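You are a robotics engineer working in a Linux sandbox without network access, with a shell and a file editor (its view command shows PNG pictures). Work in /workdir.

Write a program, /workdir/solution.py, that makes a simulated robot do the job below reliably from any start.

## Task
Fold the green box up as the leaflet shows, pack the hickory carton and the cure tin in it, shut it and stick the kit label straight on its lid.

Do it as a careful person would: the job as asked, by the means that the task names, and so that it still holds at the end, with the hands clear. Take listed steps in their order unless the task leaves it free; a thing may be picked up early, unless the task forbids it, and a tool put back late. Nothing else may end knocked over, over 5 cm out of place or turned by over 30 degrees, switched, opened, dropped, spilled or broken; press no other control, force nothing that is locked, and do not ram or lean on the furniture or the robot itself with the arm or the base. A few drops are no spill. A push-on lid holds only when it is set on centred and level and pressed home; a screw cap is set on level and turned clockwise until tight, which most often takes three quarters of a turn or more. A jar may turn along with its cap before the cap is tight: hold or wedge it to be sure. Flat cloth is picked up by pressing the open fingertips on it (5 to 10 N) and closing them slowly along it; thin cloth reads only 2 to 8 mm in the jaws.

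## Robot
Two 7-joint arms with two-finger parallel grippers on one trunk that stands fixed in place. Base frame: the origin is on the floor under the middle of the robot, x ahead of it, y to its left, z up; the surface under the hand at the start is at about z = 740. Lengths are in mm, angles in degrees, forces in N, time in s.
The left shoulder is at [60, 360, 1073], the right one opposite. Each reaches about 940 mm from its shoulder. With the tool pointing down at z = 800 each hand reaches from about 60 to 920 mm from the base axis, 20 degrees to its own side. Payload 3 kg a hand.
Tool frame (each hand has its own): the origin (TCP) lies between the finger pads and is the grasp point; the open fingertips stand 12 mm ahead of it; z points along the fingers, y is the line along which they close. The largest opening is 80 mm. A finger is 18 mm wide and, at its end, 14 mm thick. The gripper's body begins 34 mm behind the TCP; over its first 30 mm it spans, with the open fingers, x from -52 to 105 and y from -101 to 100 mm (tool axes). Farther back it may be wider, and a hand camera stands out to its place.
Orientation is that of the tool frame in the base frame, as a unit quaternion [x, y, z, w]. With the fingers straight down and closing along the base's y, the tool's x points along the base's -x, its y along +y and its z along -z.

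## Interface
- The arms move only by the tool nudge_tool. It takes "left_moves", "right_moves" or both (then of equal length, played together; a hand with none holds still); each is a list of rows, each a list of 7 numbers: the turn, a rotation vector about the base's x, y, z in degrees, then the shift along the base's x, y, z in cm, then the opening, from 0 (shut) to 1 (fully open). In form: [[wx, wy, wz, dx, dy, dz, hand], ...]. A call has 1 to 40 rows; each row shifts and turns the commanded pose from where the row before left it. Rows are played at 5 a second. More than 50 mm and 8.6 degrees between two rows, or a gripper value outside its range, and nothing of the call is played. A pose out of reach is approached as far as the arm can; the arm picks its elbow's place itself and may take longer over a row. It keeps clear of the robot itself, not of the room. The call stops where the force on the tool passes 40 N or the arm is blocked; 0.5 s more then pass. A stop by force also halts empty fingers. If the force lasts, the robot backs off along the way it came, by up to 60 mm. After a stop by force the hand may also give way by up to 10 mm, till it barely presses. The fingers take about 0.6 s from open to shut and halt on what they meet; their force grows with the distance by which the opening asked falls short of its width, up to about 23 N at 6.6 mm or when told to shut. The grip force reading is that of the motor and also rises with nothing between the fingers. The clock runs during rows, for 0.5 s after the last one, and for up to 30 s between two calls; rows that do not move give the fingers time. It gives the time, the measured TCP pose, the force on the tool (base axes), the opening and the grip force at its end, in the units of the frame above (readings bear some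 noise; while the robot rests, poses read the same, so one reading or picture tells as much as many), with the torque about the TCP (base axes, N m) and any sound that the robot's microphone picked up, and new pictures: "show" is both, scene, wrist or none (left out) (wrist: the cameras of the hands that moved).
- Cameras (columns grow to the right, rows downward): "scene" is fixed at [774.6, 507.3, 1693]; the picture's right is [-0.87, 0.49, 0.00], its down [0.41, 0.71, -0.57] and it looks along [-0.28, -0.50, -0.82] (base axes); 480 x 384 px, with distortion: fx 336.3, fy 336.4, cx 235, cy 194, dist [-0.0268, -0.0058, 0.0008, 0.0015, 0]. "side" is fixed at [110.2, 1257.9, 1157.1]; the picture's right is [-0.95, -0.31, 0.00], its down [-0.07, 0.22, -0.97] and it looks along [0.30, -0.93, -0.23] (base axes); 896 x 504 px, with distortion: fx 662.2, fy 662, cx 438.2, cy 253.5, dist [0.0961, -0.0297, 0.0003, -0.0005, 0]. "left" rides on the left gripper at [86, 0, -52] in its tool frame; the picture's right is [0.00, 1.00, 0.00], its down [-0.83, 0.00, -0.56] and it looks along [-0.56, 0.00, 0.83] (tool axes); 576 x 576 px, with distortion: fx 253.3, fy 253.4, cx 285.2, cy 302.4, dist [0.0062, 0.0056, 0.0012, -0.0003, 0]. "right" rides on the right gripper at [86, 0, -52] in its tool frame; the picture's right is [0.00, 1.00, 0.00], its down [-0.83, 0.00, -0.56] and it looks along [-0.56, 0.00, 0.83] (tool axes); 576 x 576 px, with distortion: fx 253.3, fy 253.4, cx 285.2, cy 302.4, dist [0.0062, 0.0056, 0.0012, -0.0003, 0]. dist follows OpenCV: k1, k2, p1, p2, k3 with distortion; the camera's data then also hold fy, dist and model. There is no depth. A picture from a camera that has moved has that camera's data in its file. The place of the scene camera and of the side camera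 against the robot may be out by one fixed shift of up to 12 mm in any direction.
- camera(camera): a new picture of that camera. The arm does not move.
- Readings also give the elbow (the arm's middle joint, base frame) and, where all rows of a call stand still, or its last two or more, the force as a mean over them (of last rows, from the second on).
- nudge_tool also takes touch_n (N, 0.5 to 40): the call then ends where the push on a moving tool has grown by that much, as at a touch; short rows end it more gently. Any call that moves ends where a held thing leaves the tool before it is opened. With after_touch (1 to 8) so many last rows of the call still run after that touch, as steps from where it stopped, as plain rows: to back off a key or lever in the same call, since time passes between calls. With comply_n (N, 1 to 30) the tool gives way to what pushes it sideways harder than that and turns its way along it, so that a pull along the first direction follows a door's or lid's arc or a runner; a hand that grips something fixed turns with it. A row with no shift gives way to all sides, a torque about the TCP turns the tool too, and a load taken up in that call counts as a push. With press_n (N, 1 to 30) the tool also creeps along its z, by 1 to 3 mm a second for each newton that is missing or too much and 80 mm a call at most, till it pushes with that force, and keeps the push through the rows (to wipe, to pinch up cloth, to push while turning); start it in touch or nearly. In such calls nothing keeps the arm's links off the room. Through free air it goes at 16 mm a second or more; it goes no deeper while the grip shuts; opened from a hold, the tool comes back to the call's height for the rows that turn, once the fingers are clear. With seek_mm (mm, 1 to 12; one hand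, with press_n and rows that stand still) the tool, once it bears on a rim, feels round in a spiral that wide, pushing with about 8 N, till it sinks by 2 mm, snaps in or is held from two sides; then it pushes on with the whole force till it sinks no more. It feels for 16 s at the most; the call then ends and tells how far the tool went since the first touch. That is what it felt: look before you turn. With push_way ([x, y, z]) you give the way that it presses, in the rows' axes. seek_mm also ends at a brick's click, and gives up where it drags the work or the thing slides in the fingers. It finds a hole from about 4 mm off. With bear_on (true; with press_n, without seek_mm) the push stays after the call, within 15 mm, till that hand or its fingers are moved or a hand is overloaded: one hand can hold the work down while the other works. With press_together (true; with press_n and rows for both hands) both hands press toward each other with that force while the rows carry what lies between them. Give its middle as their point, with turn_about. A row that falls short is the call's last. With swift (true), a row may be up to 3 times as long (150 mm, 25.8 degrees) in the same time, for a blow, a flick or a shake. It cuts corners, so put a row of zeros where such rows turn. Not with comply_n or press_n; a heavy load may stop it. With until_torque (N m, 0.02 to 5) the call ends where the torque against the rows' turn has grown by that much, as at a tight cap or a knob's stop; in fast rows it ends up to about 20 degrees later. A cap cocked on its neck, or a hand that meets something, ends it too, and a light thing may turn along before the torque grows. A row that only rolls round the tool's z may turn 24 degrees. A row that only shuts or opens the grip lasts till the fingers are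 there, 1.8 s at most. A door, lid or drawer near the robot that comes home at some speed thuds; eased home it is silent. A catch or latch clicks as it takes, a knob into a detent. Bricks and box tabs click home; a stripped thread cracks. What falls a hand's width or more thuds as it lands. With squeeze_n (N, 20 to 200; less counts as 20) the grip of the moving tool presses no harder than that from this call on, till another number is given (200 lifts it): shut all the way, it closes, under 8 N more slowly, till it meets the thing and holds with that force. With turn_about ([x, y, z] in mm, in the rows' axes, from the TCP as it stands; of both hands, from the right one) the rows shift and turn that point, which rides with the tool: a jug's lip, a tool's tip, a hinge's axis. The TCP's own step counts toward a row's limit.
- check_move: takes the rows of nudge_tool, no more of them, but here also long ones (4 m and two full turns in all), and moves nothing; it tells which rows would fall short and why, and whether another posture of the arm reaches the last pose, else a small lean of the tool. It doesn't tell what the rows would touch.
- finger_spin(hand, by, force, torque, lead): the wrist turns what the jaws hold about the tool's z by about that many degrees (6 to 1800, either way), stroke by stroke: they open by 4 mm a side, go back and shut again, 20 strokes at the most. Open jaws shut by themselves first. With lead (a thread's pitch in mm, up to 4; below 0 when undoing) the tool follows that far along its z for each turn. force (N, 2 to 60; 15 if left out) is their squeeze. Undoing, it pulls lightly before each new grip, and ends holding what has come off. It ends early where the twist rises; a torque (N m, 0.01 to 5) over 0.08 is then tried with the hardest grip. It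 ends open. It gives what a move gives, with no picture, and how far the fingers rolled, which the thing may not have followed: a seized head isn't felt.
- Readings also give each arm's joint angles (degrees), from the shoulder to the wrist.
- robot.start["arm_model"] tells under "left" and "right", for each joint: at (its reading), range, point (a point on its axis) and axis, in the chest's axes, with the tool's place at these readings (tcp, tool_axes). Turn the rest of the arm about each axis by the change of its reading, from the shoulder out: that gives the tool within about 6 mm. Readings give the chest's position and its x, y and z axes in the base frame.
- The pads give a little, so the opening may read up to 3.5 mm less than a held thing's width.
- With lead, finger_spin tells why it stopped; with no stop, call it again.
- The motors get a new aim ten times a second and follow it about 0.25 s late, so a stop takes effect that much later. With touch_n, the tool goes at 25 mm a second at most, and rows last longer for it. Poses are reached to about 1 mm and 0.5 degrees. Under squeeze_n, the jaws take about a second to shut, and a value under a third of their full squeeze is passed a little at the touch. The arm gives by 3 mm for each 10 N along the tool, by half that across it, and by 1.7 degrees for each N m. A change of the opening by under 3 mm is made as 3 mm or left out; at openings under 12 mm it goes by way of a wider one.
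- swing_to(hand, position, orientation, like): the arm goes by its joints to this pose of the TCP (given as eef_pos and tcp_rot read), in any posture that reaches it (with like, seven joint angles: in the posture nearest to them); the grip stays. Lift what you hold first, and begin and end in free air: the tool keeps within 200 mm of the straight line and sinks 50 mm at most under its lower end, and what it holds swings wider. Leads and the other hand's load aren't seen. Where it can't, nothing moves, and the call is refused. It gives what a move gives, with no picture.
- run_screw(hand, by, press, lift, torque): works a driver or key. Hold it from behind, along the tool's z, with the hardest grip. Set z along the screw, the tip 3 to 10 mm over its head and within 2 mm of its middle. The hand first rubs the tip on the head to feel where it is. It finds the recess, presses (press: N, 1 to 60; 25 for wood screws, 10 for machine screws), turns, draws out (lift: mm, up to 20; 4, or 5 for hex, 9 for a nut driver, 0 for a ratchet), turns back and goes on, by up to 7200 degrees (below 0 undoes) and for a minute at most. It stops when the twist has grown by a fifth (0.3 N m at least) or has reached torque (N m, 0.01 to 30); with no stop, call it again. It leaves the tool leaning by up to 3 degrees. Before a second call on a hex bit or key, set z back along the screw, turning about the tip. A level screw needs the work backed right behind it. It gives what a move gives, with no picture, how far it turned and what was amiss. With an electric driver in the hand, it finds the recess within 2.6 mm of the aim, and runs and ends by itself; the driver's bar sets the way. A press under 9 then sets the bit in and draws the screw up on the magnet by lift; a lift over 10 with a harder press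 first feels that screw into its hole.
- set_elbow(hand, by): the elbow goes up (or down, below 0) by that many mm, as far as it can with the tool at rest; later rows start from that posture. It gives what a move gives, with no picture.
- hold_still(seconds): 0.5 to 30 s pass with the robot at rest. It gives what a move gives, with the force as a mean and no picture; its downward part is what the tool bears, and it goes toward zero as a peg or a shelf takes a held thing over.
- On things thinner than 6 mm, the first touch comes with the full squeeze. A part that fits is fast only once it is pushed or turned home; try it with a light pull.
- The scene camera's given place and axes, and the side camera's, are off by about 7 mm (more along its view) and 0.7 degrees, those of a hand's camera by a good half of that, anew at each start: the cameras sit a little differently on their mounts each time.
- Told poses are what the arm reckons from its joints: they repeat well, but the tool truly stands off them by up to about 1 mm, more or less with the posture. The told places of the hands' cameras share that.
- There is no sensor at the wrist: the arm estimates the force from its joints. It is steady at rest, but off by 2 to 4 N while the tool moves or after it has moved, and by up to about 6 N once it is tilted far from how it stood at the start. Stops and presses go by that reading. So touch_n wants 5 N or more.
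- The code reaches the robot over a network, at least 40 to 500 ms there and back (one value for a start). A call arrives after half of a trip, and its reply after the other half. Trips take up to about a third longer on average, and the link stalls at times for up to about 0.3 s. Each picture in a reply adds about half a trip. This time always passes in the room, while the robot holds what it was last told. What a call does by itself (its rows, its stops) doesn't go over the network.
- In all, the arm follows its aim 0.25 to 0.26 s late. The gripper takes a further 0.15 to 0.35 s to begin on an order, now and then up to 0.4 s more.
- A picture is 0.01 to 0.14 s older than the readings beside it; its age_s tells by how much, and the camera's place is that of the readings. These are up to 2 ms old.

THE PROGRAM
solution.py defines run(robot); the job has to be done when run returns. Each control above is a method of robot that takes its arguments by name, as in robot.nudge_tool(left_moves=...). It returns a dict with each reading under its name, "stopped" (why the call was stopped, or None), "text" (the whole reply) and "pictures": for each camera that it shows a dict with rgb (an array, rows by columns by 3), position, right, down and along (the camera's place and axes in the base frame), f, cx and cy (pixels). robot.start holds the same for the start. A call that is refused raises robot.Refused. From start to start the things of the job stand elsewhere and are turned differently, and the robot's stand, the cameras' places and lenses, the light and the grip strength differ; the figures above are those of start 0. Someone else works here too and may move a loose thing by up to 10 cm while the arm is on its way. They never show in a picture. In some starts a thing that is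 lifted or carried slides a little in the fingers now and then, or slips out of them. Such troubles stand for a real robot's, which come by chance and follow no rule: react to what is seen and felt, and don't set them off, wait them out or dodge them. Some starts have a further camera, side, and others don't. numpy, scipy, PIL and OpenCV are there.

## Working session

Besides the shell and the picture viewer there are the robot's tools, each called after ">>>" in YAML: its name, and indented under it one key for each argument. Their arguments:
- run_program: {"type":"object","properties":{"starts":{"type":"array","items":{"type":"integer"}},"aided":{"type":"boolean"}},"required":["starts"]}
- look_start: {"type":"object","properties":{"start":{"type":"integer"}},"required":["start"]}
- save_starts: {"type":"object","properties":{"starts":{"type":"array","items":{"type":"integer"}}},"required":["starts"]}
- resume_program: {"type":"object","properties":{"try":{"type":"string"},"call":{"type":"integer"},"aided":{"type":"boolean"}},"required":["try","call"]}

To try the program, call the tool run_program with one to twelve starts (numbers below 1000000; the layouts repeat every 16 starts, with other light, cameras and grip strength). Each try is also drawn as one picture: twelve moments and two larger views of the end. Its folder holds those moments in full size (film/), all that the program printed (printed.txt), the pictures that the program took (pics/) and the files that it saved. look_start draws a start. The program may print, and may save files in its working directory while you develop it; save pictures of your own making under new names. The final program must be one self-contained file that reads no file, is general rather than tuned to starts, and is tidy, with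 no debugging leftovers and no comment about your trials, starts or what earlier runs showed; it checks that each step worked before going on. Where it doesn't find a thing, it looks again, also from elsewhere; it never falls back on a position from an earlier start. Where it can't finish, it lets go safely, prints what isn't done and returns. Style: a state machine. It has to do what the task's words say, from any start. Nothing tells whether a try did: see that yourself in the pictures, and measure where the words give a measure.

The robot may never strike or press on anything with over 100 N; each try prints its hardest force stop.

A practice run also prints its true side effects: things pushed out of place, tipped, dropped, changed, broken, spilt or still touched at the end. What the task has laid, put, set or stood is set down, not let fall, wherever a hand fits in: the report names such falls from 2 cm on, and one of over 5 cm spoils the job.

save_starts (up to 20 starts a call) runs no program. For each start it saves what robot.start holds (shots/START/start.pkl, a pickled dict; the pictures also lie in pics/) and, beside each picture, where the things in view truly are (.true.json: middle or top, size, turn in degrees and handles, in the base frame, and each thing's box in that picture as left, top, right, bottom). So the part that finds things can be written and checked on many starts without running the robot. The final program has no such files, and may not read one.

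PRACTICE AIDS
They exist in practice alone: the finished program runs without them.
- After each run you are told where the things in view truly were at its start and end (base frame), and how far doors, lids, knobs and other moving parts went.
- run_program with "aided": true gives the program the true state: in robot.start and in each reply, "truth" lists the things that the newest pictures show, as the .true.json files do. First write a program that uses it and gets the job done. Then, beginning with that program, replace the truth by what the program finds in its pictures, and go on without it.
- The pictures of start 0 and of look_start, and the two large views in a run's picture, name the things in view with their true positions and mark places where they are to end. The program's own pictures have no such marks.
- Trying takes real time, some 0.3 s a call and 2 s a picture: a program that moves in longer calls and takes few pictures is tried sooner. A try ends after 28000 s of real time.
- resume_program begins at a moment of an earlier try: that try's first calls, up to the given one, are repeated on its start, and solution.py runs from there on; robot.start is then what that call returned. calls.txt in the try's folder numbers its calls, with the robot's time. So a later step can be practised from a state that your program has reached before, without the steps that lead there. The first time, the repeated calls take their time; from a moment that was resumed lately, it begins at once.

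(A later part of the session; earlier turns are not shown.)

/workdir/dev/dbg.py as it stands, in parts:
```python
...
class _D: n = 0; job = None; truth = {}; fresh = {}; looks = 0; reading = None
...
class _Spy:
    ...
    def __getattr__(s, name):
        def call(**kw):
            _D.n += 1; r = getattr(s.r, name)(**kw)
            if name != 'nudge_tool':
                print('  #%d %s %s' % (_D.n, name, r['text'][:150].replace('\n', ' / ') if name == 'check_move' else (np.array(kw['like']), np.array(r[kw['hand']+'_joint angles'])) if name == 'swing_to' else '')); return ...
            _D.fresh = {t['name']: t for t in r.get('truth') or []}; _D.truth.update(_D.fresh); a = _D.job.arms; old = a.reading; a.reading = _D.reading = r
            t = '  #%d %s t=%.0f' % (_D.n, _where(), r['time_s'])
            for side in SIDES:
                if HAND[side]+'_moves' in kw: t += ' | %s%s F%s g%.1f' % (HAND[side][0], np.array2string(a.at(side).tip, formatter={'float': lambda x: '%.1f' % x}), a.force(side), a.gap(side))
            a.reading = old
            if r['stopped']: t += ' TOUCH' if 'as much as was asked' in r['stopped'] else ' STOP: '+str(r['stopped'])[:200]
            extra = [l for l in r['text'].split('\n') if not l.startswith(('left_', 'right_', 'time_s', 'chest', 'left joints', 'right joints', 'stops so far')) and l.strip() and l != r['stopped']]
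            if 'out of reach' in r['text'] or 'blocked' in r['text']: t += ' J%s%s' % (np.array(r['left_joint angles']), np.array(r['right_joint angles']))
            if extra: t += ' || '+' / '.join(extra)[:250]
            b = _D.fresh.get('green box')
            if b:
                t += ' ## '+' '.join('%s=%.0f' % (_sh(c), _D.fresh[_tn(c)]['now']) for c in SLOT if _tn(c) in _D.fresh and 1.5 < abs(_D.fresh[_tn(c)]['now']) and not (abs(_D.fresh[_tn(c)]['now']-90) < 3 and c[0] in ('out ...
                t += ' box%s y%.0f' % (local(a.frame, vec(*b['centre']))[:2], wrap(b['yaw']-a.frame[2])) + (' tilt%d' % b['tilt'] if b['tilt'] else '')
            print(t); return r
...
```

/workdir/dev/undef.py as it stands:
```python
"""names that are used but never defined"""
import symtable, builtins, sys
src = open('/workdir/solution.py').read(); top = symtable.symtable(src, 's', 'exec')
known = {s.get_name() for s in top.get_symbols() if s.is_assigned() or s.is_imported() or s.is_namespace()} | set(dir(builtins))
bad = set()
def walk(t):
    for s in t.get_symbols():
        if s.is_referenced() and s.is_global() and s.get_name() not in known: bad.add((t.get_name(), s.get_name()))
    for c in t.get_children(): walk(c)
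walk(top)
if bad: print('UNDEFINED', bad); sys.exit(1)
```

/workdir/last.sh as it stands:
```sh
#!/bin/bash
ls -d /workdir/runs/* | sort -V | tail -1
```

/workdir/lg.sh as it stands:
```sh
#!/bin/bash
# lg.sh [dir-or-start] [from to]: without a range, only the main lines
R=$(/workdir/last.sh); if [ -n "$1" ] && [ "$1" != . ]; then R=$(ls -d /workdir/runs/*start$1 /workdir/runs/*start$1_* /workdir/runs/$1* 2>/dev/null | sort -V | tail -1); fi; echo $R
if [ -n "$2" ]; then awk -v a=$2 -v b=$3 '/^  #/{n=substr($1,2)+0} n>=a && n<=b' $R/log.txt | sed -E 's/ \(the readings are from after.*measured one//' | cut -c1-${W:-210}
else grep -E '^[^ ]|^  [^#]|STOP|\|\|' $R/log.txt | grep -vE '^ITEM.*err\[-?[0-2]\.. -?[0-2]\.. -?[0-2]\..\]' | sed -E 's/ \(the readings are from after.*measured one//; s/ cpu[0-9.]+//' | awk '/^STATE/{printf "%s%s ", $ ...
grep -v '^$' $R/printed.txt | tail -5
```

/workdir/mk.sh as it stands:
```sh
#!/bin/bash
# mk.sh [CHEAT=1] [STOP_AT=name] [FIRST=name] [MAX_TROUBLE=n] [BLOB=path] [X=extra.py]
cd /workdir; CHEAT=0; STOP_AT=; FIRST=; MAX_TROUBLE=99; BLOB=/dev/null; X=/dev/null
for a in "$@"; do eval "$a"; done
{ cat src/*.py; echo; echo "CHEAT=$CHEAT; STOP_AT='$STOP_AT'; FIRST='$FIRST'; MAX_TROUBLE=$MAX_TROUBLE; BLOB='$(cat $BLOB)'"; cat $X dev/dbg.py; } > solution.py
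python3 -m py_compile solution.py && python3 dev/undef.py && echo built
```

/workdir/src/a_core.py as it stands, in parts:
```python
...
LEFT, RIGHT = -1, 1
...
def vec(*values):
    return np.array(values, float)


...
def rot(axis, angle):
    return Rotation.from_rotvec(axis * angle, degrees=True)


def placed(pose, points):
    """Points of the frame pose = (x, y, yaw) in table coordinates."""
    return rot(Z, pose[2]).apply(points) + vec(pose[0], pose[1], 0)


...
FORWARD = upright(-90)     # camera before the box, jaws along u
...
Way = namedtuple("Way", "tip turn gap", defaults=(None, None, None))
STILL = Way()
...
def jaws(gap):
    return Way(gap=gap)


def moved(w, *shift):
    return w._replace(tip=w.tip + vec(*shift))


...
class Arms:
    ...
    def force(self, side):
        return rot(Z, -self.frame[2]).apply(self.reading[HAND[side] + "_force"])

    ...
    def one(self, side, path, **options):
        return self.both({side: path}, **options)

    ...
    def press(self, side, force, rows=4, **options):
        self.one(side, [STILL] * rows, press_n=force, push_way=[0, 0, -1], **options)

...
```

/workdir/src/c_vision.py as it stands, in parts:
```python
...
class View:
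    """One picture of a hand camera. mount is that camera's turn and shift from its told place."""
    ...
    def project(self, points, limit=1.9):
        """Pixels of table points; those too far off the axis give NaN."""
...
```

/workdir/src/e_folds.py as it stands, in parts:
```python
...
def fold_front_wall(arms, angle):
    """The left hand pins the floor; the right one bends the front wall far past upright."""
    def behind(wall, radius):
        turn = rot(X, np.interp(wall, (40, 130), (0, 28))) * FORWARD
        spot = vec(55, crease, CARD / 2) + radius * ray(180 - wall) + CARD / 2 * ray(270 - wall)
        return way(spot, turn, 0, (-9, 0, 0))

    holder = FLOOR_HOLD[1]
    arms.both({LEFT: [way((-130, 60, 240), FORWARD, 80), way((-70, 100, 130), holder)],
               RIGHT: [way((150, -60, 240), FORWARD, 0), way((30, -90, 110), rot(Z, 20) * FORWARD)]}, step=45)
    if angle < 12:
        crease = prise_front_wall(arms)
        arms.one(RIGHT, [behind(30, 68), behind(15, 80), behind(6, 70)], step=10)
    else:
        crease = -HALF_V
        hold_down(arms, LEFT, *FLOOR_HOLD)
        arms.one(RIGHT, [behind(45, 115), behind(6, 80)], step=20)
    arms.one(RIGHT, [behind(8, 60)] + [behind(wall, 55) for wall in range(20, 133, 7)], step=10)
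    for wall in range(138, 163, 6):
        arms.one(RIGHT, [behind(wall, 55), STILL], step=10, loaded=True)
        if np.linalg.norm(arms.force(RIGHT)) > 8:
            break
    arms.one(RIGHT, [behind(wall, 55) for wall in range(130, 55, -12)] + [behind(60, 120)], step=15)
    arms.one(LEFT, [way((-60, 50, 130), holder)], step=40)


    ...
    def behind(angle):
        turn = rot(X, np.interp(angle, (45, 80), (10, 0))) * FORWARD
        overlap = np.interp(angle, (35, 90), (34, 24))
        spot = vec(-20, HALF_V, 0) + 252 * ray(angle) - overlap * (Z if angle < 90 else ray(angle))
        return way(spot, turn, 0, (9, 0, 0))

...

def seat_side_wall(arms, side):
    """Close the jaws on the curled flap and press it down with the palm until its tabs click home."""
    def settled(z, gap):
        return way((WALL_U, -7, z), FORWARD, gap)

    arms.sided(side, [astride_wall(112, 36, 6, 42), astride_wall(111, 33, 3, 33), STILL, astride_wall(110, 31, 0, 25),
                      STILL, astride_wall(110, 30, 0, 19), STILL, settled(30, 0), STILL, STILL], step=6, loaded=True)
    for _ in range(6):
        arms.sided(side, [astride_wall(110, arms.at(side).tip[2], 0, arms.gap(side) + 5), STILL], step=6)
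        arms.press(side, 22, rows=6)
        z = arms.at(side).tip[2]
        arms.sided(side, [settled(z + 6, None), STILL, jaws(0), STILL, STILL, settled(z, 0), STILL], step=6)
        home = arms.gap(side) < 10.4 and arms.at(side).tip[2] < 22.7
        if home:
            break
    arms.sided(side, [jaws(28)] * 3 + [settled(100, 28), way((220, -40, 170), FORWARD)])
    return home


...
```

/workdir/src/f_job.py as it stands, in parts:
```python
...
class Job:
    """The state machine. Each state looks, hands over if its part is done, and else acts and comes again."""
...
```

```bash
cd /workdir; for r in runs/046* runs/049*; do echo == $r; f=$r/log.txt; [ -f $f ] || f=$r/printed.txt; grep -n "click" -B9 -A2 $f | cut -c1-260 | head -40; done
```

```text
== runs/046_start13
1-frame [499.0 207.0 740.0] [-0.0 -0.0 -90.0]
2-#1 ease t=289 | r[98.9 -5.4 26.3] F[-2.5 0.3 2.5] g28.4 ## F=82 B=82 lid=17 RFe=90 RBe=90 RO=90 RT=45 RI=116 box[-2 0 1] y-90 t0
3-#2 press t=292 | r[96.1 -4.8 24.2] F[-0.0 -3.3 20.2] g28.4 ## F=83 B=83 lid=16 RFe=92 RBe=91 RO=90 RT=66 RI=94 box[-2 0 1] y-90 t0
4-#3 squeeze t=294 | r[103.3 -4.4 24.1] F[-10.4 -2.0 22.9] g10.8 ## F=83 B=83 lid=15 RFe=90 RBe=90 RO=90 RT=70 RI=108 box[-1 0 2] y-90 t0
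5-[]
6-#4 ease t=296 | r[103.1 -4.8 23.2] F[-2.6 -3.7 24.0] g19.2 ## F=84 B=84 lid=14 RFe=90 RBe=90 RO=90 RT=78 RI=101 box[-1 0 1] y-89 t0
7:#5 press t=298 | r[103.0 -4.7 22.0] F[-4.1 -1.8 21.2] g19.2 || heard: click, click ## F=87 B=85 lid=12 RFe=90 RBe=90 RO=90 RT=89 RI=91 box[-1 0 1] y-89 t0
8-#6 squeeze t=300 | r[104.0 -4.4 21.7] F[-9.6 -1.0 23.5] g9.6 ## F=87 B=85 lid=12 RFe=90 RBe=90 RO=90 RT=90 RI=90 box[-1 0 1] y-90 t0
9-[]
== runs/049_start13
10-#9 shut t=363 | l[-95.1 -5.1 32.9] F[9.4 -1.8 6.5] g26.4 ## F=90 LFe=90 RFe=90 LBe=90 LO=89 RO=90 LT=98 RT=90 LI=63 RI=90 box[8 0 1] y-84 t0
11-#10 shut t=365 | l[-95.2 -5.8 32.8] F[14.6 -3.5 7.7] g21.6 ## F=90 LFe=90 RFe=90 LBe=90 LO=89 RO=90 LT=98 RT=90 LI=63 RI=90 box[5 0 1] y-84 t0
12-#11 squeeze t=368 | l[-99.9 -5.5 32.7] F[28.6 -7.3 14.5] g20.2 ## F=90 LFe=90 RFe=90 LBe=90 LO=89 RO=90 LT=97 RT=90 LI=65 RI=90 box[0 1 1] y-83 t0
13-#12 ease t=369 | l[-102.8 -4.6 29.9] F[13.5 -3.6 9.8] g28.4 ## F=90 LFe=90 RFe=90 LBe=90 LO=89 RO=90 LT=96 RT=90 LI=66 RI=90 box[1 1 1] y-83 t0
14-#13 press t=372 | l[-101.1 -2.4 24.1] F[16.8 -2.0 19.1] g29.2 ## F=90 LFe=90 RFe=90 LBe=90 LO=89 RO=90 LT=96 RT=90 LI=66 RI=90 box[1 1 1] y-83 t0
15-#14 squeeze t=374 | l[-105.6 -5.9 24.5] F[19.0 -1.9 17.8] g16.0 ## F=89 LFe=90 RFe=90 LBe=90 LO=89 RO=90 LT=75 RT=90 LI=97 RI=90 box[-3 -1 1] y-82 t0
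16-#15 ease t=375 | l[-105.8 -5.1 23.9] F[0.5 -4.7 18.4] g21.4 ## F=89 LFe=90 RFe=90 LBe=90 LO=90 RO=90 LT=70 RT=90 LI=109 RI=90 box[0 0 1] y-83 t0
17-#16 press t=378 | l[-105.7 -5.0 23.9] F[0.1 -5.1 20.9] g21.4 ## F=89 LFe=90 RFe=90 LBe=90 LO=90 RO=90 LT=70 RT=90 LI=109 RI=90 box[0 0 1] y-83 t0
18-#17 squeeze t=379 | l[-104.1 -4.7 23.4] F[6.0 -3.2 17.2] g9.6 ## F=89 LFe=90 RFe=90 LBe=90 RBe=90 LO=90 RO=90 LT=74 RT=90 LI=106 RI=90 box[1 0 1] y-83 t0
19:#18 ease t=381 | l[-104.2 -4.9 21.7] F[3.4 -3.7 17.1] g14.4 || heard: click, click ## F=89 LFe=90 RFe=90 LBe=90 RBe=90 LO=90 RO=90 LT=90 RT=90 LI=89 RI=90 box[1 0 1] y-83 t0
20-#19 press t=384 | l[-104.1 -4.7 21.7] F[1.5 -2.9 20.9] g14.4 ## F=89 LFe=90 RFe=90 LBe=90 RBe=90 LO=90 RO=90 LT=90 RT=90 LI=89 RI=90 box[1 0 1] y-83 t0
21-#20 squeeze t=386 | l[-104.1 -4.7 21.6] F[4.7 -4.7 24.8] g9.6 ## F=89 LFe=90 RFe=90 LBe=90 RBe=90 LO=90 RO=90 LT=91 RT=90 LI=90 RI=90 box[1 0 1] y-83 t0
```

```bash
cd /workdir; W=170 ./lg.sh 12 134 160 | sed -E 's/seat_side_wall//; s/ t=[0-9]+//'; W=200 ./lg.sh 12 56 66| sed -E 's/ t=[0-9]+//'; W=200 ./lg.sh 13 44 53| sed -E 's/ t=[0-9]+//'
```

```text
/workdir/runs/083_start12
  #134 hold_by_tuck:1214 | l[-30.0 186.1 197.2] F[-0 -0 2] g63.7 ## B=53 lid=8 Lfe=82 Lbe=72 RO=40 Rbe=77 box[-0 1] y0
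  #135 pinch:990 | l[-30.5 186.1 197.5] F[-0 1 3] g3.0 ## B=53 lid=10 tk=10 Lfe=82 Lbe=72 RO=40 Rbe=77 box[1 4] y0 tilt2
  #136 hold_by_tuck:1218 | l[-29.4 54.2 229.4] F[1 1 4] g2.7 ## F=74 B=82 lid=12 Lfe=82 Lbe=72 Rfe=81 Rbe=77 box[2 -9] y0
  #137 hold_by_tuck:1219 | l[-29.5 54.7 229.2] F[0 1 7] g2.7 ## F=74 B=81 lid=13 Lfe=82 Lbe=72 Rfe=81 Rbe=77 box[2 -9] y0
  #138 curl_side_flap:1171 | r[241.4 -6.7 53.8] F[9 -5 4] g40.8 ## B=80 lid=15 Lbe=72 RO=41 Rfe=81 Rbe=77 box[-1 -9] y0
  #139 curl_side_flap:1172 | r[142.0 -7.2 106.6] F[3 -2 -2] g41.6 ## F=72 B=80 lid=15 RT=4 RI=4 box[1 -9] y0
  #140 curl_side_flap:1173 | r[95.9 -6.9 71.5] F[1 -2 5] g41.9 ## F=73 B=80 lid=15 RT=43 RI=38 Rfe=97 Rbe=93 box[1 -9] y0
  #141 curl_side_flap:1174 | r[89.5 -5.2 57.5] F[4 -1 13] g41.6 ## F=73 B=80 lid=15 RT=23 RI=85 Rfe=95 Rbe=99 box[1 -9] y0
  #142 :1189 | r[91.1 -4.5 52.6] F[-16 -0 34] g38.6 ## F=74 B=80 lid=15 RT=15 RI=106 box[1 -9] y0
  #143 :1192 | r[93.7 -4.8 49.8] F[-5 2 32] g44.8 ## F=75 B=80 lid=15 RT=19 RI=105 box[1 -9] y0
  #144 :1193 | r[95.4 -4.8 47.6] F[-7 6 20] g45.1 ## F=76 B=80 lid=15 RT=23 RI=105 box[1 -9] y0
  #145 :1195 | r[103.6 -10.5 45.9] F[-9 -1 17] g32.4 ## F=77 B=78 lid=15 tk=2 RT=25 RI=111 box[10 -16] y1
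  #146 :1192 | r[97.1 -7.6 39.5] F[2 -2 11] g38.1 ## F=78 B=78 lid=15 tk=2 RT=28 RI=109 box[6 -13] y1
  #147 :1193 | r[96.1 -7.0 30.6] F[1 -1 16] g38.9 ## F=79 B=79 lid=14 tk=2 RT=33 RI=110 box[6 -13] y1
  #148 :1195 | r[103.8 -7.9 28.8] F[-4 -3 10] g27.8 ## F=80 B=80 lid=12 tk=2 RT=41 RI=114 box[8 -14] y1
  #149 :1192 | r[97.1 -7.0 26.1] F[4 -5 9] g32.7 ## F=81 B=81 lid=12 tk=2 RT=41 RI=110 box[4 -13] y1
  #150 :1193 | r[96.6 -6.5 25.9] F[6 -7 23] g32.7 ## F=81 B=81 lid=12 tk=2 RT=42 RI=110 box[3 -13] y1
  #151 :1195 | r[105.6 -7.6 25.6] F[7 -8 21] g12.4 ## F=82 B=82 lid=11 tk=2 RT=50 RI=124 box[3 -11] y0
  #152 :1192 | r[102.1 -5.3 24.8] F[11 -7 20] g17.8 ## F=83 B=83 lid=11 RT=59 RI=111 box[1 -10] y0
  #153 :1193 | r[101.3 -5.3 24.2] F[11 -7 22] g17.8 ## F=83 B=83 lid=10 tk=2 RT=67 RI=103 box[1 -9] y0
  #154 :1195 | r[105.2 -6.3 24.4] F[9 -3 24] g9.2 ## F=84 B=84 lid=10 tk=2 RT=67 RI=113 box[1 -9] y0
  #155 :1192 | r[103.8 -5.5 23.8] F[10 -1 22] g14.0 ## F=84 B=84 lid=10 tk=2 RT=69 RI=107 box[1 -9] y0
  #156 :1193 | r[103.7 -5.5 23.8] F[10 -0 21] g14.0 ## F=84 B=84 lid=10 tk=2 RT=69 RI=107 box[1 -9] y0
  #157 :1195 | r[105.1 -7.5 24.1] F[10 1 25] g9.2 ## F=84 B=84 lid=10 tk=2 RT=68 RI=112 box[-0 -9] y-1
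  #158 :1192 | r[103.6 -6.9 23.8] F[14 -2 24] g14.0 ## F=84 B=84 lid=10 tk=2 RT=69 RI=108 box[-0 -9] y-1
  #159 :1193 | r[103.7 -6.9 23.8] F[12 -0 22] g14.0 ## F=84 B=84 lid=10 tk=2 RT=69 RI=108 box[-0 -9] y-1
  #160 :1195 | r[105.0 -8.3 24.1] F[11 -5 25] g9.2 ## F=84 B=84 lid=10 tk=2 RT=69 RI=111 box[-0 -9] y-1
/workdir/runs/083_start12
  #56 prise_front_wall:1038 | r[1.8 -140.9 0.3] F[0 -6 4] g0.0 ##  box[0 2] y0
  #57 prise_front_wall:1038 | r[1.0 -138.3 0.3] F[-0 -6 4] g0.0 ##  box[0 3] y0
  #58 prise_front_wall:1038 | r[1.1 -135.4 0.3] F[-0 -5 3] g0.0 ##  box[0 4] y0
  #59 prise_front_wall:1038 | r[0.7 -133.1 0.3] F[0 -11 3] g0.0 ##  box[0 4] y0
  #60 prise_front_wall:1044 | r[1.9 -115.3 42.2] F[1 -11 1] g0.0 ## F=40 box[1 6] y1
  #61 fold_front_wall:1061 | r[55.5 -130.0 8.4] F[1 0 0] g0.0 ## F=15 box[2 8] y2
  #62 fold_front_wall:1066 | r[53.0 -28.1 41.5] F[-1 -4 1] g0.0 ## F=128 box[2 11] y3
  #63 fold_front_wall:1068 | r[52.8 -23.6 37.5] F[0 -5 4] g0.0 ## F=135 box[2 11] y3
  #64 fold_front_wall:1068 | r[52.8 -20.6 34.5] F[1 -8 6] g0.0 ## F=139 Lfe=-8 Rfe=-8 box[2 11] y3
  #65 fold_front_wall:1071 | r[57.4 -124.0 100.0] F[1 -2 -1] g0.0 ## F=74 box[2 11] y3
  #66 fold_front_wall:1072 | l[-61.9 42.8 116.6] F[0 -2 -0] g79.9 ## F=74 box[2 11] y3
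STATE raise_front #66
/workdir/runs/083_start13
  #44 prise_front_wall:1038 | r[1.7 -141.4 0.7] F[1 -7 4] g0.0 ##  box[-1 2] y-0
  #45 prise_front_wall:1038 | r[1.7 -141.0 0.7] F[-0 -9 3] g0.0 ##  box[-1 2] y-0
  #46 prise_front_wall:1044 | r[2.7 -123.0 42.8] F[2 -9 2] g0.0 ## F=41 box[1 4] y-0
  #47 fold_front_wall:1061 | r[54.7 -137.8 9.2] F[-2 -0 0] g0.0 ## F=16 box[1 5] y1
  #48 fold_front_wall:1066 | r[54.9 -35.8 39.8] F[-3 -2 3] g0.0 ## F=129 box[1 5] y1
  #49 fold_front_wall:1068 | r[55.0 -31.7 36.2] F[-0 -2 4] g0.0 ## F=135 box[1 5] y1
  #50 fold_front_wall:1068 | r[54.6 -29.0 33.7] F[-0 -3 6] g0.0 ## F=139 Lfe=-8 Rfe=-8 box[1 5] y1
  #51 fold_front_wall:1068 | r[54.5 -25.7 29.9] F[1 -6 11] g0.0 ## F=144 Lfe=-20 Rfe=-20 box[1 5] y1
  #52 fold_front_wall:1071 | r[55.3 -131.8 99.0] F[-3 1 0] g0.0 ## F=79 Lfe=-6 Rfe=-6 box[1 5] y1
  #53 fold_front_wall:1072 | l[-61.5 45.3 117.6] F[1 0 1] g80.0 ## F=79 Lfe=-6 Rfe=-6 box[1 5] y1
STATE raise_front #53
```

```bash
cd /workdir; ls runs/083_start12/*.bin | tr '\n' ' '; cat > dev/x1.py <<'EOF'
def _exp(self, state=None):
    arms = self.arms; arms.frame = vec(522, 209, -90); arms.asked_gap = {LEFT: 0, RIGHT: 0}
    arms.one(RIGHT, [jaws(9)]*3)
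    arms.press(RIGHT, 25, rows=5)
    arms.one(RIGHT, [jaws(0)]*3)
    arms.one(RIGHT, [jaws(10)]*3)
    arms.press(RIGHT, 25, rows=5)
    arms.one(RIGHT, [jaws(0)]*3)
    arms.press(RIGHT, 30, rows=5)
    arms.one(RIGHT, [jaws(11)]*3)
Job.run = _exp
EOF
sed -i "s/'%s=%.0f' % (_sh(c), _D.fresh\[_tn(c)\]\['now'\]) for c in SLOT if _tn(c) in _D.fresh and 1.5 < abs(_D.fresh\[_tn(c)\]\['now'\]) and not (abs(_D.fresh\[_tn(c)\]\['now'\]-90) < 3/'%s=%.0f' % (_sh(c), _D.fresh[_tn(c)]['now']) for c in SLOT if _tn(c) in _D.fresh and 1.5 < abs(_D.fresh[_tn(c)]['now']) and not (abs(_D.fresh[_tn(c)]['now']-90) < 1.5/" dev/dbg.py; ./mk.sh CHEAT=1 X=dev/x1.py BLOB=runs/083_start12/state131.bin
```

```text
runs/083_start12/state000.bin runs/083_start12/state004.bin runs/083_start12/state015.bin runs/083_start12/state026.bin runs/083_start12/state032.bin runs/083_start12/state038.bin runs/083_start12/state045.bin runs/083_start12/state046.bin runs/083_start12/state066.bin runs/083_start12/state069.bin runs/083_start12/state083.bin runs/083_start12/state092.bin runs/083_start12/state094.bin runs/083_start12/state104.bin runs/083_start12/state119.bin runs/083_start12/state121.bin runs/083_start12/state131.bin runs/083_start12/state162.bin runs/083_start12/state186.bin built
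```

>>> resume_program:
  try: "083_start12"
  call: 154
  aided: true

```text
start 12: the program ran to its end; ended at 428 s after 8 calls; force stops 0; side effects: ck box flap is still touched; ck box right side is still touched; ck box right inner is still touched; ck box right roll is still touched; picture: runs/084_start12/film.png
truly, at the start (base frame, mm): green box middle [722.0, 80.0, 742.0], turned 70.0 degrees; hickory carton middle [671.0, 468.0, 750.0], turned 157.0 degrees; green box inside top [719.0, 82.0, 743.0], turned 70.0 degrees; cure tin middle [503.0, 339.0, 750.0], turned 119.0 degrees; kit label middle [699.0, -276.0, 815.0], turned -54.0 degrees; label feeder middle [720.0, -261.0, 777.0], turned -54.0 degrees; green box tuck flap middle [450.0, 179.0, 742.0], turned to 0.0 degrees (shut 90.0, open 0.0); green box left inner wall middle [650.0, -119.0, 742.0], turned to -0.0 degrees (shut 90.0, open 0.0); green box right lid wing middle [578.0, 262.0, 742.0], turned to -0.0 degrees (shut 90.0, open 0.0); green box left wall top middle [662.0, -86.0, 742.0], turned to -0.0 degrees (shut 90.0, open 0.0); green box left outer wall middle [674.0, -52.0, 742.0], turned to 0.0 degrees (shut 90.0, open 0.0); green box left front ear middle [768.0, -80.0, 742.0], turned to -0.0 degrees (shut 90.0, open 0.0); green box lid middle [538.0, 147.0, 742.0], turned to -0.0 degrees (shut 90.0, open 0.0); green box left back ear middle [584.0, -13.0, 742.0], turned to -0.0 degrees (shut 90.0, open 0.0); green box right back ear middle [677.0, 240.0, 742.0], turned to -0.0 degrees (shut 90.0, open 0.0); green box back wall middle [629.0, 114.0, 742.0], turned to -0.0 degrees (shut 90.0, open 0.0)
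truly, at the end (base frame, mm): green box middle [516.0, 207.0, 741.0], turned -90.0 degrees; hickory carton middle [762.0, 448.0, 750.0], turned 179.0 degrees; green box inside top [520.0, 207.0, 743.0], turned -90.0 degrees; cure tin middle [511.0, 524.0, 750.0], turned 179.0 degrees; kit label middle [699.0, -276.0, 815.0], turned -54.0 degrees; green box right inner wall middle [516.0, 106.0, 777.0], turned to 115.4 degrees (shut 90.0, open 0.0); green box right outer wall middle [516.0, 99.0, 774.0], turned to 90.2 degrees (shut 90.0, open 0.0); green box right wall top middle [516.0, 103.0, 808.0], turned to 64.4 degrees (shut 90.0, open 0.0); green box tuck flap middle [577.0, 207.0, 964.0], turned to 0.8 degrees (shut 90.0, open 0.0); green box right back ear middle [556.0, 102.0, 776.0], turned to 90.0 degrees (shut 90.0, open 0.0); green box right front ear middle [475.0, 103.0, 776.0], turned to 90.0 degrees (shut 90.0, open 0.0); green box lid middle [585.0, 207.0, 871.0], turned to 11.2 degrees (shut 90.0, open 0.0); green box right lid wing middle [585.0, 86.0, 872.0], turned to 0.0 degrees (shut 90.0, open 0.0); green box back wall middle [586.0, 207.0, 774.0], turned to 83.3 degrees (shut 90.0, open 0.0); green box front wall middle [446.0, 208.0, 774.0], turned to 83.3 degrees (shut 90.0, open 0.0); green box left lid wing middle [585.0, 329.0, 872.0], turned to 0.3 degrees (shut 90.0, open 0.0)
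truly, parts that move: green box tuck flap turns from 90 (shut) to 0 (open) degrees: 0 at the start, 0 to 10.3 on the way, 0.8 at the end; green box left inner wall turns from 90 (shut) to 0 (open) degrees: -0 at the start, -0 to -0 on the way, 0 at the end; green box right lid wing turns from 90 (shut) to 0 (open) degrees: -0 at the start, -0 to -0 on the way, 0 at the end; green box left wall top turns from 90 (shut) to 0 (open) degrees: -0 at the start, -0 to -0 on the way, -0 at the end; green box left outer wall turns from 90 (shut) to 0 (open) degrees: 0 at the start, 0 to 0.5 on the way, 0.1 at the end; green box left front ear turns from 90 (shut) to 0 (open) degrees: -0 at the start, -7.9 to 161.1 on the way, 82 at the end; green box lid turns from 90 (shut) to 0 (open) degrees: -0 at the start, -0 to 26.2 on the way, 11.2 at the end; green box left back ear turns from 90 (shut) to 0 (open) degrees: -0 at the start, -1.3 to 143.6 on the way, 72.2 at the end
```

```bash
cd /workdir; W=190 ./lg.sh . 1 999 | sed -E 's/ t=[0-9]+//'
```

```text
/workdir/runs/084_start12
  #132  | r[106.2 -6.8 24.8] F[-0 -1 1] g9.2 ## F=83 B=83 lid=10 tk=2 RT=61 RI=118 box[1 -9] y0
  #133  | r[105.7 -6.0 24.1] F[9 -9 25] g10.3 ## F=83 B=83 lid=10 tk=2 RT=67 RI=112 box[1 -9] y0
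  #134  | r[105.9 -5.5 24.0] F[9 -9 25] g9.2 ## F=84 B=84 lid=10 RT=69 RI=111 box[1 -8] y0
  #135  | r[106.3 -4.4 24.6] F[0 -1 3] g9.2 ## F=83 B=83 lid=10 RT=64 RI=115 box[1 -7] y0
  #136  | r[105.0 -4.1 24.1] F[7 -7 23] g10.8 ## F=84 B=84 lid=10 RT=69 RI=109 box[1 -7] y0
  #137  | r[105.4 -4.0 24.0] F[8 -8 23] g10.0 ## F=84 B=84 lid=10 RT=69 RI=110 box[1 -7] y0
  #138  | r[105.4 -3.9 24.0] F[11 -10 30] g10.0 ## F=84 B=84 lid=11 RT=69 RI=110 box[1 -7] y0
  #139  | r[106.9 -3.3 24.3] F[-0 -1 2] g9.2 ## F=83 B=83 lid=11 RT=64 RI=115 box[2 -6] y0
FINISHED #139
```

```bash
cd /workdir; cat > dev/x1.py <<'EOF'
def _exp(self, state=None):
    arms = self.arms; T = _D.truth
    arms.one(RIGHT, [STILL], show='wrist'); b = _D.fresh['green box']; arms.frame = vec(*b['centre'][:2], b['yaw'])
    def cam_over(u, v, h):
        turn = rot(X, -34) * FORWARD   # camera looks straight down
        c = turn.apply(vec(86, 0, -64))
        return Way(vec(u, v, h) - c, turn, 80)
    for k, (u, v) in enumerate(((102, 0), (240, 0))):
        w = cam_over(u, v, 125)
        arms.one(RIGHT, [moved(w, 0, 0, 100), w, STILL, STILL], show='wrist')
        V = View(arms, RIGHT, np.zeros(6))
        us, vs = np.meshgrid(np.arange(u-25, u+25, 0.125), np.arange(75, -75, -0.125))
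        P = placed(arms.frame, np.c_[us.ravel(), vs.ravel(), np.full(us.size, 3.0)])
        px = V.project(P).reshape(*us.shape, 2).astype(np.float32)
        im = cv2.remap(np.asarray(arms.reading['pictures']['right']['rgb']), px[..., 0], px[..., 1], cv2.INTER_CUBIC)
        for g in range(0, 400, 40): im[:12, g] = 255
        cv2.imwrite('close%d.png' % k, im[..., ::-1])
Job.run = _exp
EOF
./mk.sh CHEAT=1 X=dev/x1.py BLOB=runs/083_start13/state034.bin; sed -n 1,75p src/c_vision.py
```

```text
built


# ---------------------------------------------------------------- pictures

def hand_hulls(gap):
    """Convex parts of a hand, in tool axes from the middle of the fingertips."""
    hulls = [block((-31, 31), (-101, 101), (-112, -45)), block((-52, -31), (-17, 17), (-112, -54)),
             block((-50, 50), (-50, 50), (-290, -112)), block((80, 106), (-14, 14), (-80, -50)),
             block((31, 86), (-7, 7), (-100, -75))]
    for side in (-1, 1):
        inner = side * gap / 2
        hulls.append(block((-9, 9), (inner, inner + side * 14), (-20, 0)))
        hulls.append(np.vstack([block((-9, 9), (inner, inner + side * 15), [-18]),
                                block((-11, 11), (inner, inner + side * 28), [-46])]))
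    return hulls


class View:
    """One picture of a hand camera. mount is that camera's turn and shift from its told place."""

    def __init__(self, arms, side, mount):
        shot = arms.reading["pictures"][HAND[side]]
        self.side, self.mount = side, mount
        self.told_eye = vec(*shot["position"]) - Z * TABLE_Z
        self.told_axes = np.array([shot["right"], shot["down"], shot["along"]]).T
        self.focal = vec(shot["f"], shot.get("fy", shot["f"]))
        self.centre = vec(shot["cx"], shot["cy"])
        self.distortion = shot.get("dist", [0] * 5)
        rgb = cv2.GaussianBlur(np.asarray(shot["rgb"], np.float32), (0, 0), 0.7)
        self.size = rgb.shape[:2]
        self.hidden = self._robot_mask(arms)
        self.rgb, self.table_light = self._balanced(rgb)
        red, green, blue = np.moveaxis(self.rgb, 2, 0)
        self.light = self.rgb.mean(axis=2)
        self.greenness = green - (red + blue) / 2
        self.green = (green - np.maximum(red, blue) > 3 + 0.12 * green) & ~self.hidden

    def _robot_mask(self, arms):
        hulls = []
        for side in SIDES:
            tip, turn, gap = arms.on_table(side)
            parts = [turn.apply(hull) + tip for hull in hand_hulls(gap)]
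            if side == self.side:
                hulls += parts[-4:]
            else:
                wrist, elbow = tip - turn.apply(Z) * 230, vec(*arms.reading[HAND[side] + "_elbow"]) - Z * TABLE_Z
                cube = block(*[(-65, 65)] * 3)
                hulls += parts + [cube + spot for spot in np.linspace(wrist, elbow, 6)]
        mask = cv2.dilate(self.paint(hulls), np.ones((15, 15), np.uint8)) > 0
        mask[int(self.centre[1] + 0.8 * self.focal[1]):] = True
        return mask

    def _balanced(self, rgb):
        """The picture with its colour cast taken out, so that the table is grey, and how light that is."""
        pixels = rgb[::4, ::4][~self.hidden[::4, ::4]]
        top = pixels.max(axis=1)
        grey = pixels[(np.ptp(pixels, axis=1) < 0.2 * top) & (top > 60) & (top < 245)]
        if len(grey) < 200:
            return rgb, 200.0
        cast = np.median(grey / grey.mean(axis=1, keepdims=True), axis=0).astype(np.float32)
        return rgb / cast, float(np.percentile(grey.mean(axis=1), 60))

    @property
    def eye(self):
        return self.told_eye + self.told_axes @ self.mount[3:]

    def project(self, points, limit=1.9):
        """Pixels of table points; those too far off the axis give NaN."""
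        axes = self.told_axes @ Rotation.from_rotvec(self.mount[:3], degrees=True).as_matrix()
        seen = (points - self.eye) @ axes
        x, y = np.moveaxis(seen[..., :2] / np.maximum(seen[..., 2:], 1e-3), -1, 0)
        square = np.minimum(x * x + y * y, 4.0)
        k1, k2, p1, p2, k3 = self.distortion
        gain = 1 + square * (k1 + square * (k2 + square * k3))
        gain = np.where((seen[..., 2] > 5) & (np.hypot(x, y) < limit), gain, np.nan)
```

>>> resume_program:
  try: "083_start13"
  call: 34
  aided: true

```text
start 13: the program ran to its end; ended at 101 s after 3 calls; force stops 1, the hardest at 40 N; side effects: none; picture: runs/085_start13/film.png
truly, at the start (base frame, mm): green box middle [557.0, 101.0, 741.0], turned -84.0 degrees; hickory carton middle [721.0, 413.0, 750.0], turned -80.0 degrees; green box inside top [561.0, 101.0, 743.0], turned -84.0 degrees; cure tin middle [501.0, 439.0, 750.0], turned 119.0 degrees; kit label middle [673.0, -256.0, 815.0], turned -63.0 degrees; green box right wall top middle [577.0, -75.0, 741.0], turned to 0.0 degrees (shut 90.0, open 0.0); green box right inner wall middle [581.0, -110.0, 741.0], turned to 0.0 degrees (shut 90.0, open 0.0); green box right outer wall middle [573.0, -40.0, 741.0], turned to 0.0 degrees (shut 90.0, open 0.0); green box right front ear middle [475.0, -44.0, 741.0], turned to -0.0 degrees (shut 90.0, open 0.0); green box right back ear middle [669.0, -23.0, 741.0], turned to 0.0 degrees (shut 90.0, open 0.0); label feeder middle [697.0, -245.0, 777.0], turned -63.0 degrees; green box front wall middle [459.0, 90.0, 741.0], turned to 0.0 degrees (shut 90.0, open 0.0); green box back wall middle [656.0, 111.0, 741.0], turned to -0.0 degrees (shut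 90.0, open 0.0); green box left inner wall middle [534.0, 311.0, 741.0], turned to 0.0 degrees (shut 90.0, open 0.0); green box right lid wing middle [767.0, 2.0, 741.0], turned to 0.0 degrees (shut 90.0, open 0.0); green box left wall top middle [538.0, 276.0, 741.0], turned to 0.0 degrees (shut 90.0, open 0.0)
truly, at the end (base frame, mm): green box middle [552.0, 120.0, 742.0], turned -89.0 degrees; hickory carton middle [724.0, 416.0, 750.0], turned 0.0 degrees; green box inside top [556.0, 120.0, 743.0], turned -89.0 degrees; cure tin middle [500.0, 524.0, 750.0], turned 179.0 degrees; kit label middle [673.0, -256.0, 815.0], turned -63.0 degrees; green box right inner wall middle [557.0, -93.0, 742.0], turned to 0.0 degrees (shut 90.0, open 0.0); green box right wall top middle [556.0, -57.0, 742.0], turned to 0.0 degrees (shut 90.0, open 0.0); green box right outer wall middle [556.0, -21.0, 742.0], turned to 0.0 degrees (shut 90.0, open 0.0); green box right back ear middle [653.0, -13.0, 742.0], turned to 0.0 degrees (shut 90.0, open 0.0); label feeder middle [697.0, -245.0, 777.0], turned -63.0 degrees; green box right front ear middle [458.0, -17.0, 742.0], turned to 0.1 degrees (shut 90.0, open 0.0); green box right lid wing middle [753.0, 3.0, 742.0], turned to 0.0 degrees (shut 90.0, open 0.0); green box back wall middle [652.0, 122.0, 742.0], turned to -0.0 degrees (shut 90.0, open 0.0); green box front wall middle [454.0, 117.0, 742.0], turned to -0.0 degrees (shut 90.0, open 0.0); green box lid middle [749.0, 124.0, 741.0], turned to 0.0 degrees (shut 90.0, open 0.0); green box tuck flap middle [843.0, 126.0, 741.0], turned to 0.0 degrees (shut 90.0, open 0.0)
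truly, parts that move: green box right wall top turns from 90 (shut) to 0 (open) degrees: 0 at the start, 0 to 0 on the way, 0 at the end; green box right inner wall turns from 90 (shut) to 0 (open) degrees: 0 at the start, 0 to 0 on the way, 0 at the end; green box right outer wall turns from 90 (shut) to 0 (open) degrees: 0 at the start, 0 to 0 on the way, 0 at the end; green box right front ear turns from 90 (shut) to 0 (open) degrees: -0 at the start, -0 to 0.1 on the way, 0.1 at the end; green box right back ear turns from 90 (shut) to 0 (open) degrees: 0 at the start, 0 to 0 on the way, 0 at the end; green box front wall turns from 90 (shut) to 0 (open) degrees: 0 at the start, 0 to 0 on the way, -0 at the end; green box back wall turns from 90 (shut) to 0 (open) degrees: -0 at the start, -0 to -0 on the way, -0 at the end; green box left inner wall turns from 90 (shut) to 0 (open) degrees: 0 at the start, 0 to 0 on the way, 0 at the end
```

```bash
cd /workdir; W=250 ./lg.sh . 1 999 | sed -E 's/ t=[0-9]+//'; cd runs/085_start13; ls; python3 -c "
import cv2,numpy as np,os
ims=[cv2.imread(f) for f in ('close0.png','close1.png') if os.path.exists(f)]
cv2.imwrite('/workdir/tmp/a.png',np.hstack(ims))"
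```

```text
/workdir/runs/085_start13
  #35  | r[568.8 -130.0 361.0] F[-2 2 1] g80.0 ##  box[552 120] y-89
  #36  | r[101.7 35.6 23.6] F[-2 -1 -2] g80.0 ##  box[0 0] y0
  #37  | r[240.5 35.9 44.4] F[-2 -1 -1] g80.0 STOP: stopped in row 11 (right hand): the force on the tool passed its limit at 40 N ##  box[0 0] y0
Traceback (most recent call last):
  File "solution.py", line 1870, in run
    try: job.run(_load_job(job, BLOB) if BLOB else None)
         ~~~~~~~^^^^^^^^^^^^^^^^^^^^^^^^^^^^^^^^^^^^^^^^
  File "solution.py", line 1769, in _exp
    arms.one(RIGHT, [moved(w, 0, 0, 100), w, STILL, STILL], show='wrist')
    ~~~~~~~~^^^^^^^^^^^^^^^^^^^^^^^^^^^^^^^^^^^^^^^^^^^^^^^^^^^^^^^^^^^^^
  File "solution.py", line 187, in one
    return self.both({side: path}, **options)
           ~~~~~~~~~^^^^^^^^^^^^^^^^^^^^^^^^^
  File "solution.py", line 181, in both
    raise Trouble(stopped or "out of reach")
<run_path>.Trouble: stopped in row 11 (right hand): the force on the tool passed its limit at 40 N

FINISHED #37
calls.txt
close0.png
film
film.png
log.txt
pics
printed.txt
solution.py
```

View /workdir/tmp/a.png

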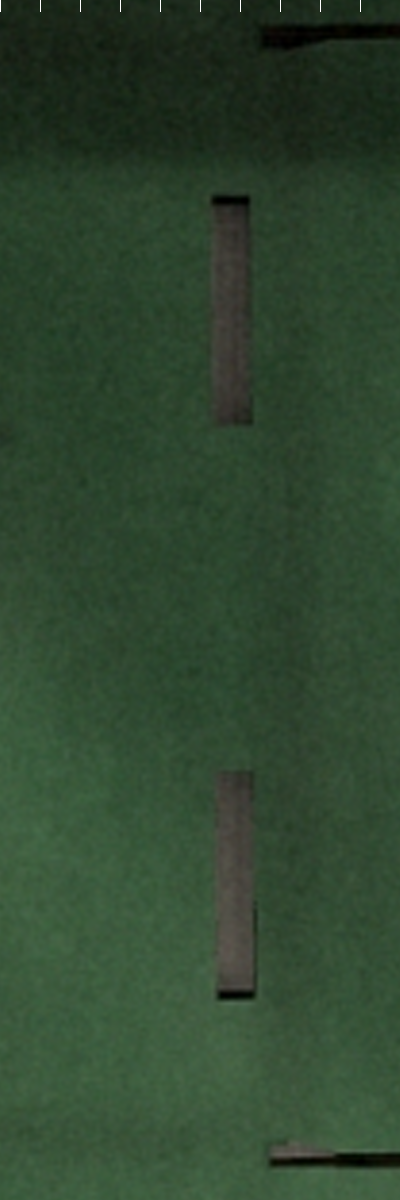

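```bash
cd /workdir; python3 - <<'EOF'
import re
p='src/e_folds.py'; s=open(p).read()
s=s.replace("""    for wall in range(138, 163, 6):
        arms.one(RIGHT, [behind(wall, 55), STILL], step=10, loaded=True)
        if np.linalg.norm(arms.force(RIGHT)) > 8:
            break
""","""    for wall in range(142, 183, 5):
        arms.one(RIGHT, [behind(wall, 55), STILL], step=10, loaded=True)
        if np.linalg.norm(arms.force(RIGHT)) > 27:
            break
""")
open(p,'w').write(s)
EOF
./mk.sh CHEAT=1 STOP_AT=raise_back BLOB=runs/083_start13/state034.bin
```

```text
built
```

>>> resume_program:
  try: "083_start13"
  call: 34
  aided: true

```text
start 13: the program ran to its end; ended at 151 s after 28 calls; force stops 0; side effects: none; picture: runs/086_start13/film.png
truly, at the start (base frame, mm): green box middle [557.0, 101.0, 741.0], turned -84.0 degrees; hickory carton middle [721.0, 413.0, 750.0], turned -80.0 degrees; green box inside top [561.0, 101.0, 743.0], turned -84.0 degrees; cure tin middle [501.0, 439.0, 750.0], turned 119.0 degrees; kit label middle [673.0, -256.0, 815.0], turned -63.0 degrees; green box right wall top middle [577.0, -75.0, 741.0], turned to 0.0 degrees (shut 90.0, open 0.0); green box right inner wall middle [581.0, -110.0, 741.0], turned to 0.0 degrees (shut 90.0, open 0.0); green box right outer wall middle [573.0, -40.0, 741.0], turned to 0.0 degrees (shut 90.0, open 0.0); green box right front ear middle [475.0, -44.0, 741.0], turned to -0.0 degrees (shut 90.0, open 0.0); green box right back ear middle [669.0, -23.0, 741.0], turned to 0.0 degrees (shut 90.0, open 0.0); label feeder middle [697.0, -245.0, 777.0], turned -63.0 degrees; green box front wall middle [459.0, 90.0, 741.0], turned to 0.0 degrees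 (shut 90.0, open 0.0); green box back wall middle [656.0, 111.0, 741.0], turned to -0.0 degrees (shut 90.0, open 0.0); green box left inner wall middle [534.0, 311.0, 741.0], turned to 0.0 degrees (shut 90.0, open 0.0); green box right lid wing middle [767.0, 2.0, 741.0], turned to 0.0 degrees (shut 90.0, open 0.0); green box left wall top middle [538.0, 276.0, 741.0], turned to 0.0 degrees (shut 90.0, open 0.0)
truly, at the end (base frame, mm): green box middle [561.0, 117.0, 741.0], turned -86.0 degrees; hickory carton middle [724.0, 416.0, 750.0], turned 0.0 degrees; green box inside top [565.0, 117.0, 743.0], turned -86.0 degrees; cure tin middle [500.0, 524.0, 750.0], turned 179.0 degrees; kit label middle [673.0, -256.0, 815.0], turned -63.0 degrees; green box right front ear middle [490.0, -20.0, 773.0], turned to -25.8 degrees (shut 90.0, open 0.0); green box right inner wall middle [575.0, -95.0, 742.0], turned to -0.0 degrees (shut 90.0, open 0.0); green box left inner wall middle [547.0, 329.0, 742.0], turned to 0.0 degrees (shut 90.0, open 0.0); label feeder middle [697.0, -245.0, 777.0], turned -63.0 degrees; green box right wall top middle [572.0, -60.0, 742.0], turned to -0.0 degrees (shut 90.0, open 0.0); green box left front ear middle [472.0, 243.0, 773.0], turned to -28.6 degrees (shut 90.0, open 0.0); green box left wall top middle [550.0, 293.0, 742.0], turned to -0.0 degrees (shut 90.0, open 0.0); green box right outer wall middle [570.0, -24.0, 742.0], turned to 0.0 degrees (shut 90.0, open 0.0); green box left outer wall middle [552.0, 258.0, 742.0], turned to 0.0 degrees (shut 90.0, open 0.0); green box left back ear middle [650.0, 258.0, 742.0], turned to 0.0 degrees (shut 90.0, open 0.0); green box right back ear middle [667.0, -12.0, 742.0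], turned to 0.0 degrees (shut 90.0, open 0.0)
truly, parts that move: green box right wall top turns from 90 (shut) to 0 (open) degrees: 0 at the start, 0 to 0 on the way, -0 at the end; green box right inner wall turns from 90 (shut) to 0 (open) degrees: 0 at the start, 0 to 0 on the way, -0 at the end; green box right outer wall turns from 90 (shut) to 0 (open) degrees: 0 at the start, 0 to 0 on the way, 0 at the end; green box right front ear turns from 90 (shut) to 0 (open) degrees: -0 at the start, -51.6 to 0.1 on the way, -25.8 at the end; green box right back ear turns from 90 (shut) to 0 (open) degrees: 0 at the start, 0 to 0 on the way, 0 at the end; green box front wall turns from 90 (shut) to 0 (open) degrees: 0 at the start, 0 to 155.2 on the way, 89.6 at the end; green box back wall turns from 90 (shut) to 0 (open) degrees: -0 at the start, -0 to -0 on the way, 0 at the end; green box left inner wall turns from 90 (shut) to 0 (open) degrees: 0 at the start, 0 to 0 on the way, 0 at the end
```

```bash
cd /workdir; W=190 ./lg.sh . 49 999 | sed -E 's/ t=[0-9]+//'
```

```text
/workdir/runs/086_start13
  #49 prise_front_wall:1038 | r[1.2 -131.5 0.4] F[-2 -9 0] g0.0 ##  box[1 5] y1
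  #50 prise_front_wall:1044 | r[1.3 -113.2 44.1] F[-1 -10 2] g0.0 ## F=42 box[2 6] y1
  #51 fold_front_wall:1061 | r[56.5 -128.5 7.4] F[-2 0 -1] g0.0 ## F=17 box[3 9] y3
  #52 fold_front_wall:1066 | r[54.4 -25.6 40.0] F[-0 -3 4] g0.0 ## F=133 box[3 9] y3
  #53 fold_front_wall:1068 | r[54.2 -20.6 34.8] F[0 -5 5] g0.0 ## F=140 Lfe=-10 Rfe=-10 box[3 9] y3
  #54 fold_front_wall:1068 | r[54.1 -17.8 31.5] F[1 -7 8] g0.0 ## F=145 Lfe=-21 Rfe=-21 box[3 9] y3
  #55 fold_front_wall:1068 | r[53.9 -15.8 28.6] F[2 -9 11] g0.0 ## F=148 Lfe=-30 Rfe=-30 box[3 9] y3
  #56 fold_front_wall:1068 | r[54.0 -13.6 24.9] F[2 -7 13] g0.0 ## F=153 Lfe=-49 Rfe=-49 box[3 9] y3
  #57 fold_front_wall:1068 | r[54.0 -12.9 23.6] F[5 -14 20] g0.0 ## F=155 Lfe=-57 Rfe=-52 box[3 9] y3
  #58 fold_front_wall:1068 | r[53.9 -12.6 23.1] F[8 -16 30] g0.0 ## F=155 Lfe=-59 Rfe=-52 box[3 9] y3
  #59 fold_front_wall:1071 | r[56.1 -118.5 91.3] F[-1 2 -0] g0.0 ## F=90 Lfe=-29 Rfe=-26 box[3 9] y3
  #60 fold_front_wall:1072 | l[-61.7 44.1 117.8] F[2 1 0] g80.0 ## F=90 Lfe=-29 Rfe=-26 box[3 9] y3
STATE raise_front #60
  #61 snap:1392 | l[-250.5 20.7 360.4] F[1 -1 0] g80.0 | r[249.7 19.1 360.1] F[-0 -1 -0] g80.0 ## Lfe=-29 Rfe=-26 box[4 9] y4
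LOOK #61 q=0.81 [560 117 -86] cpu0.6 err[-0.9 -0.3 -0.3] F=90 Lfe=4(-29) RI=-3(-0) Rfe=3(-26)
  #62 swing_to (array([19, -4, 0, 119, 20, 59, -80]), array([19, -3, -1, 119, 22, 59, -82]))
END
FINISHED #62
```

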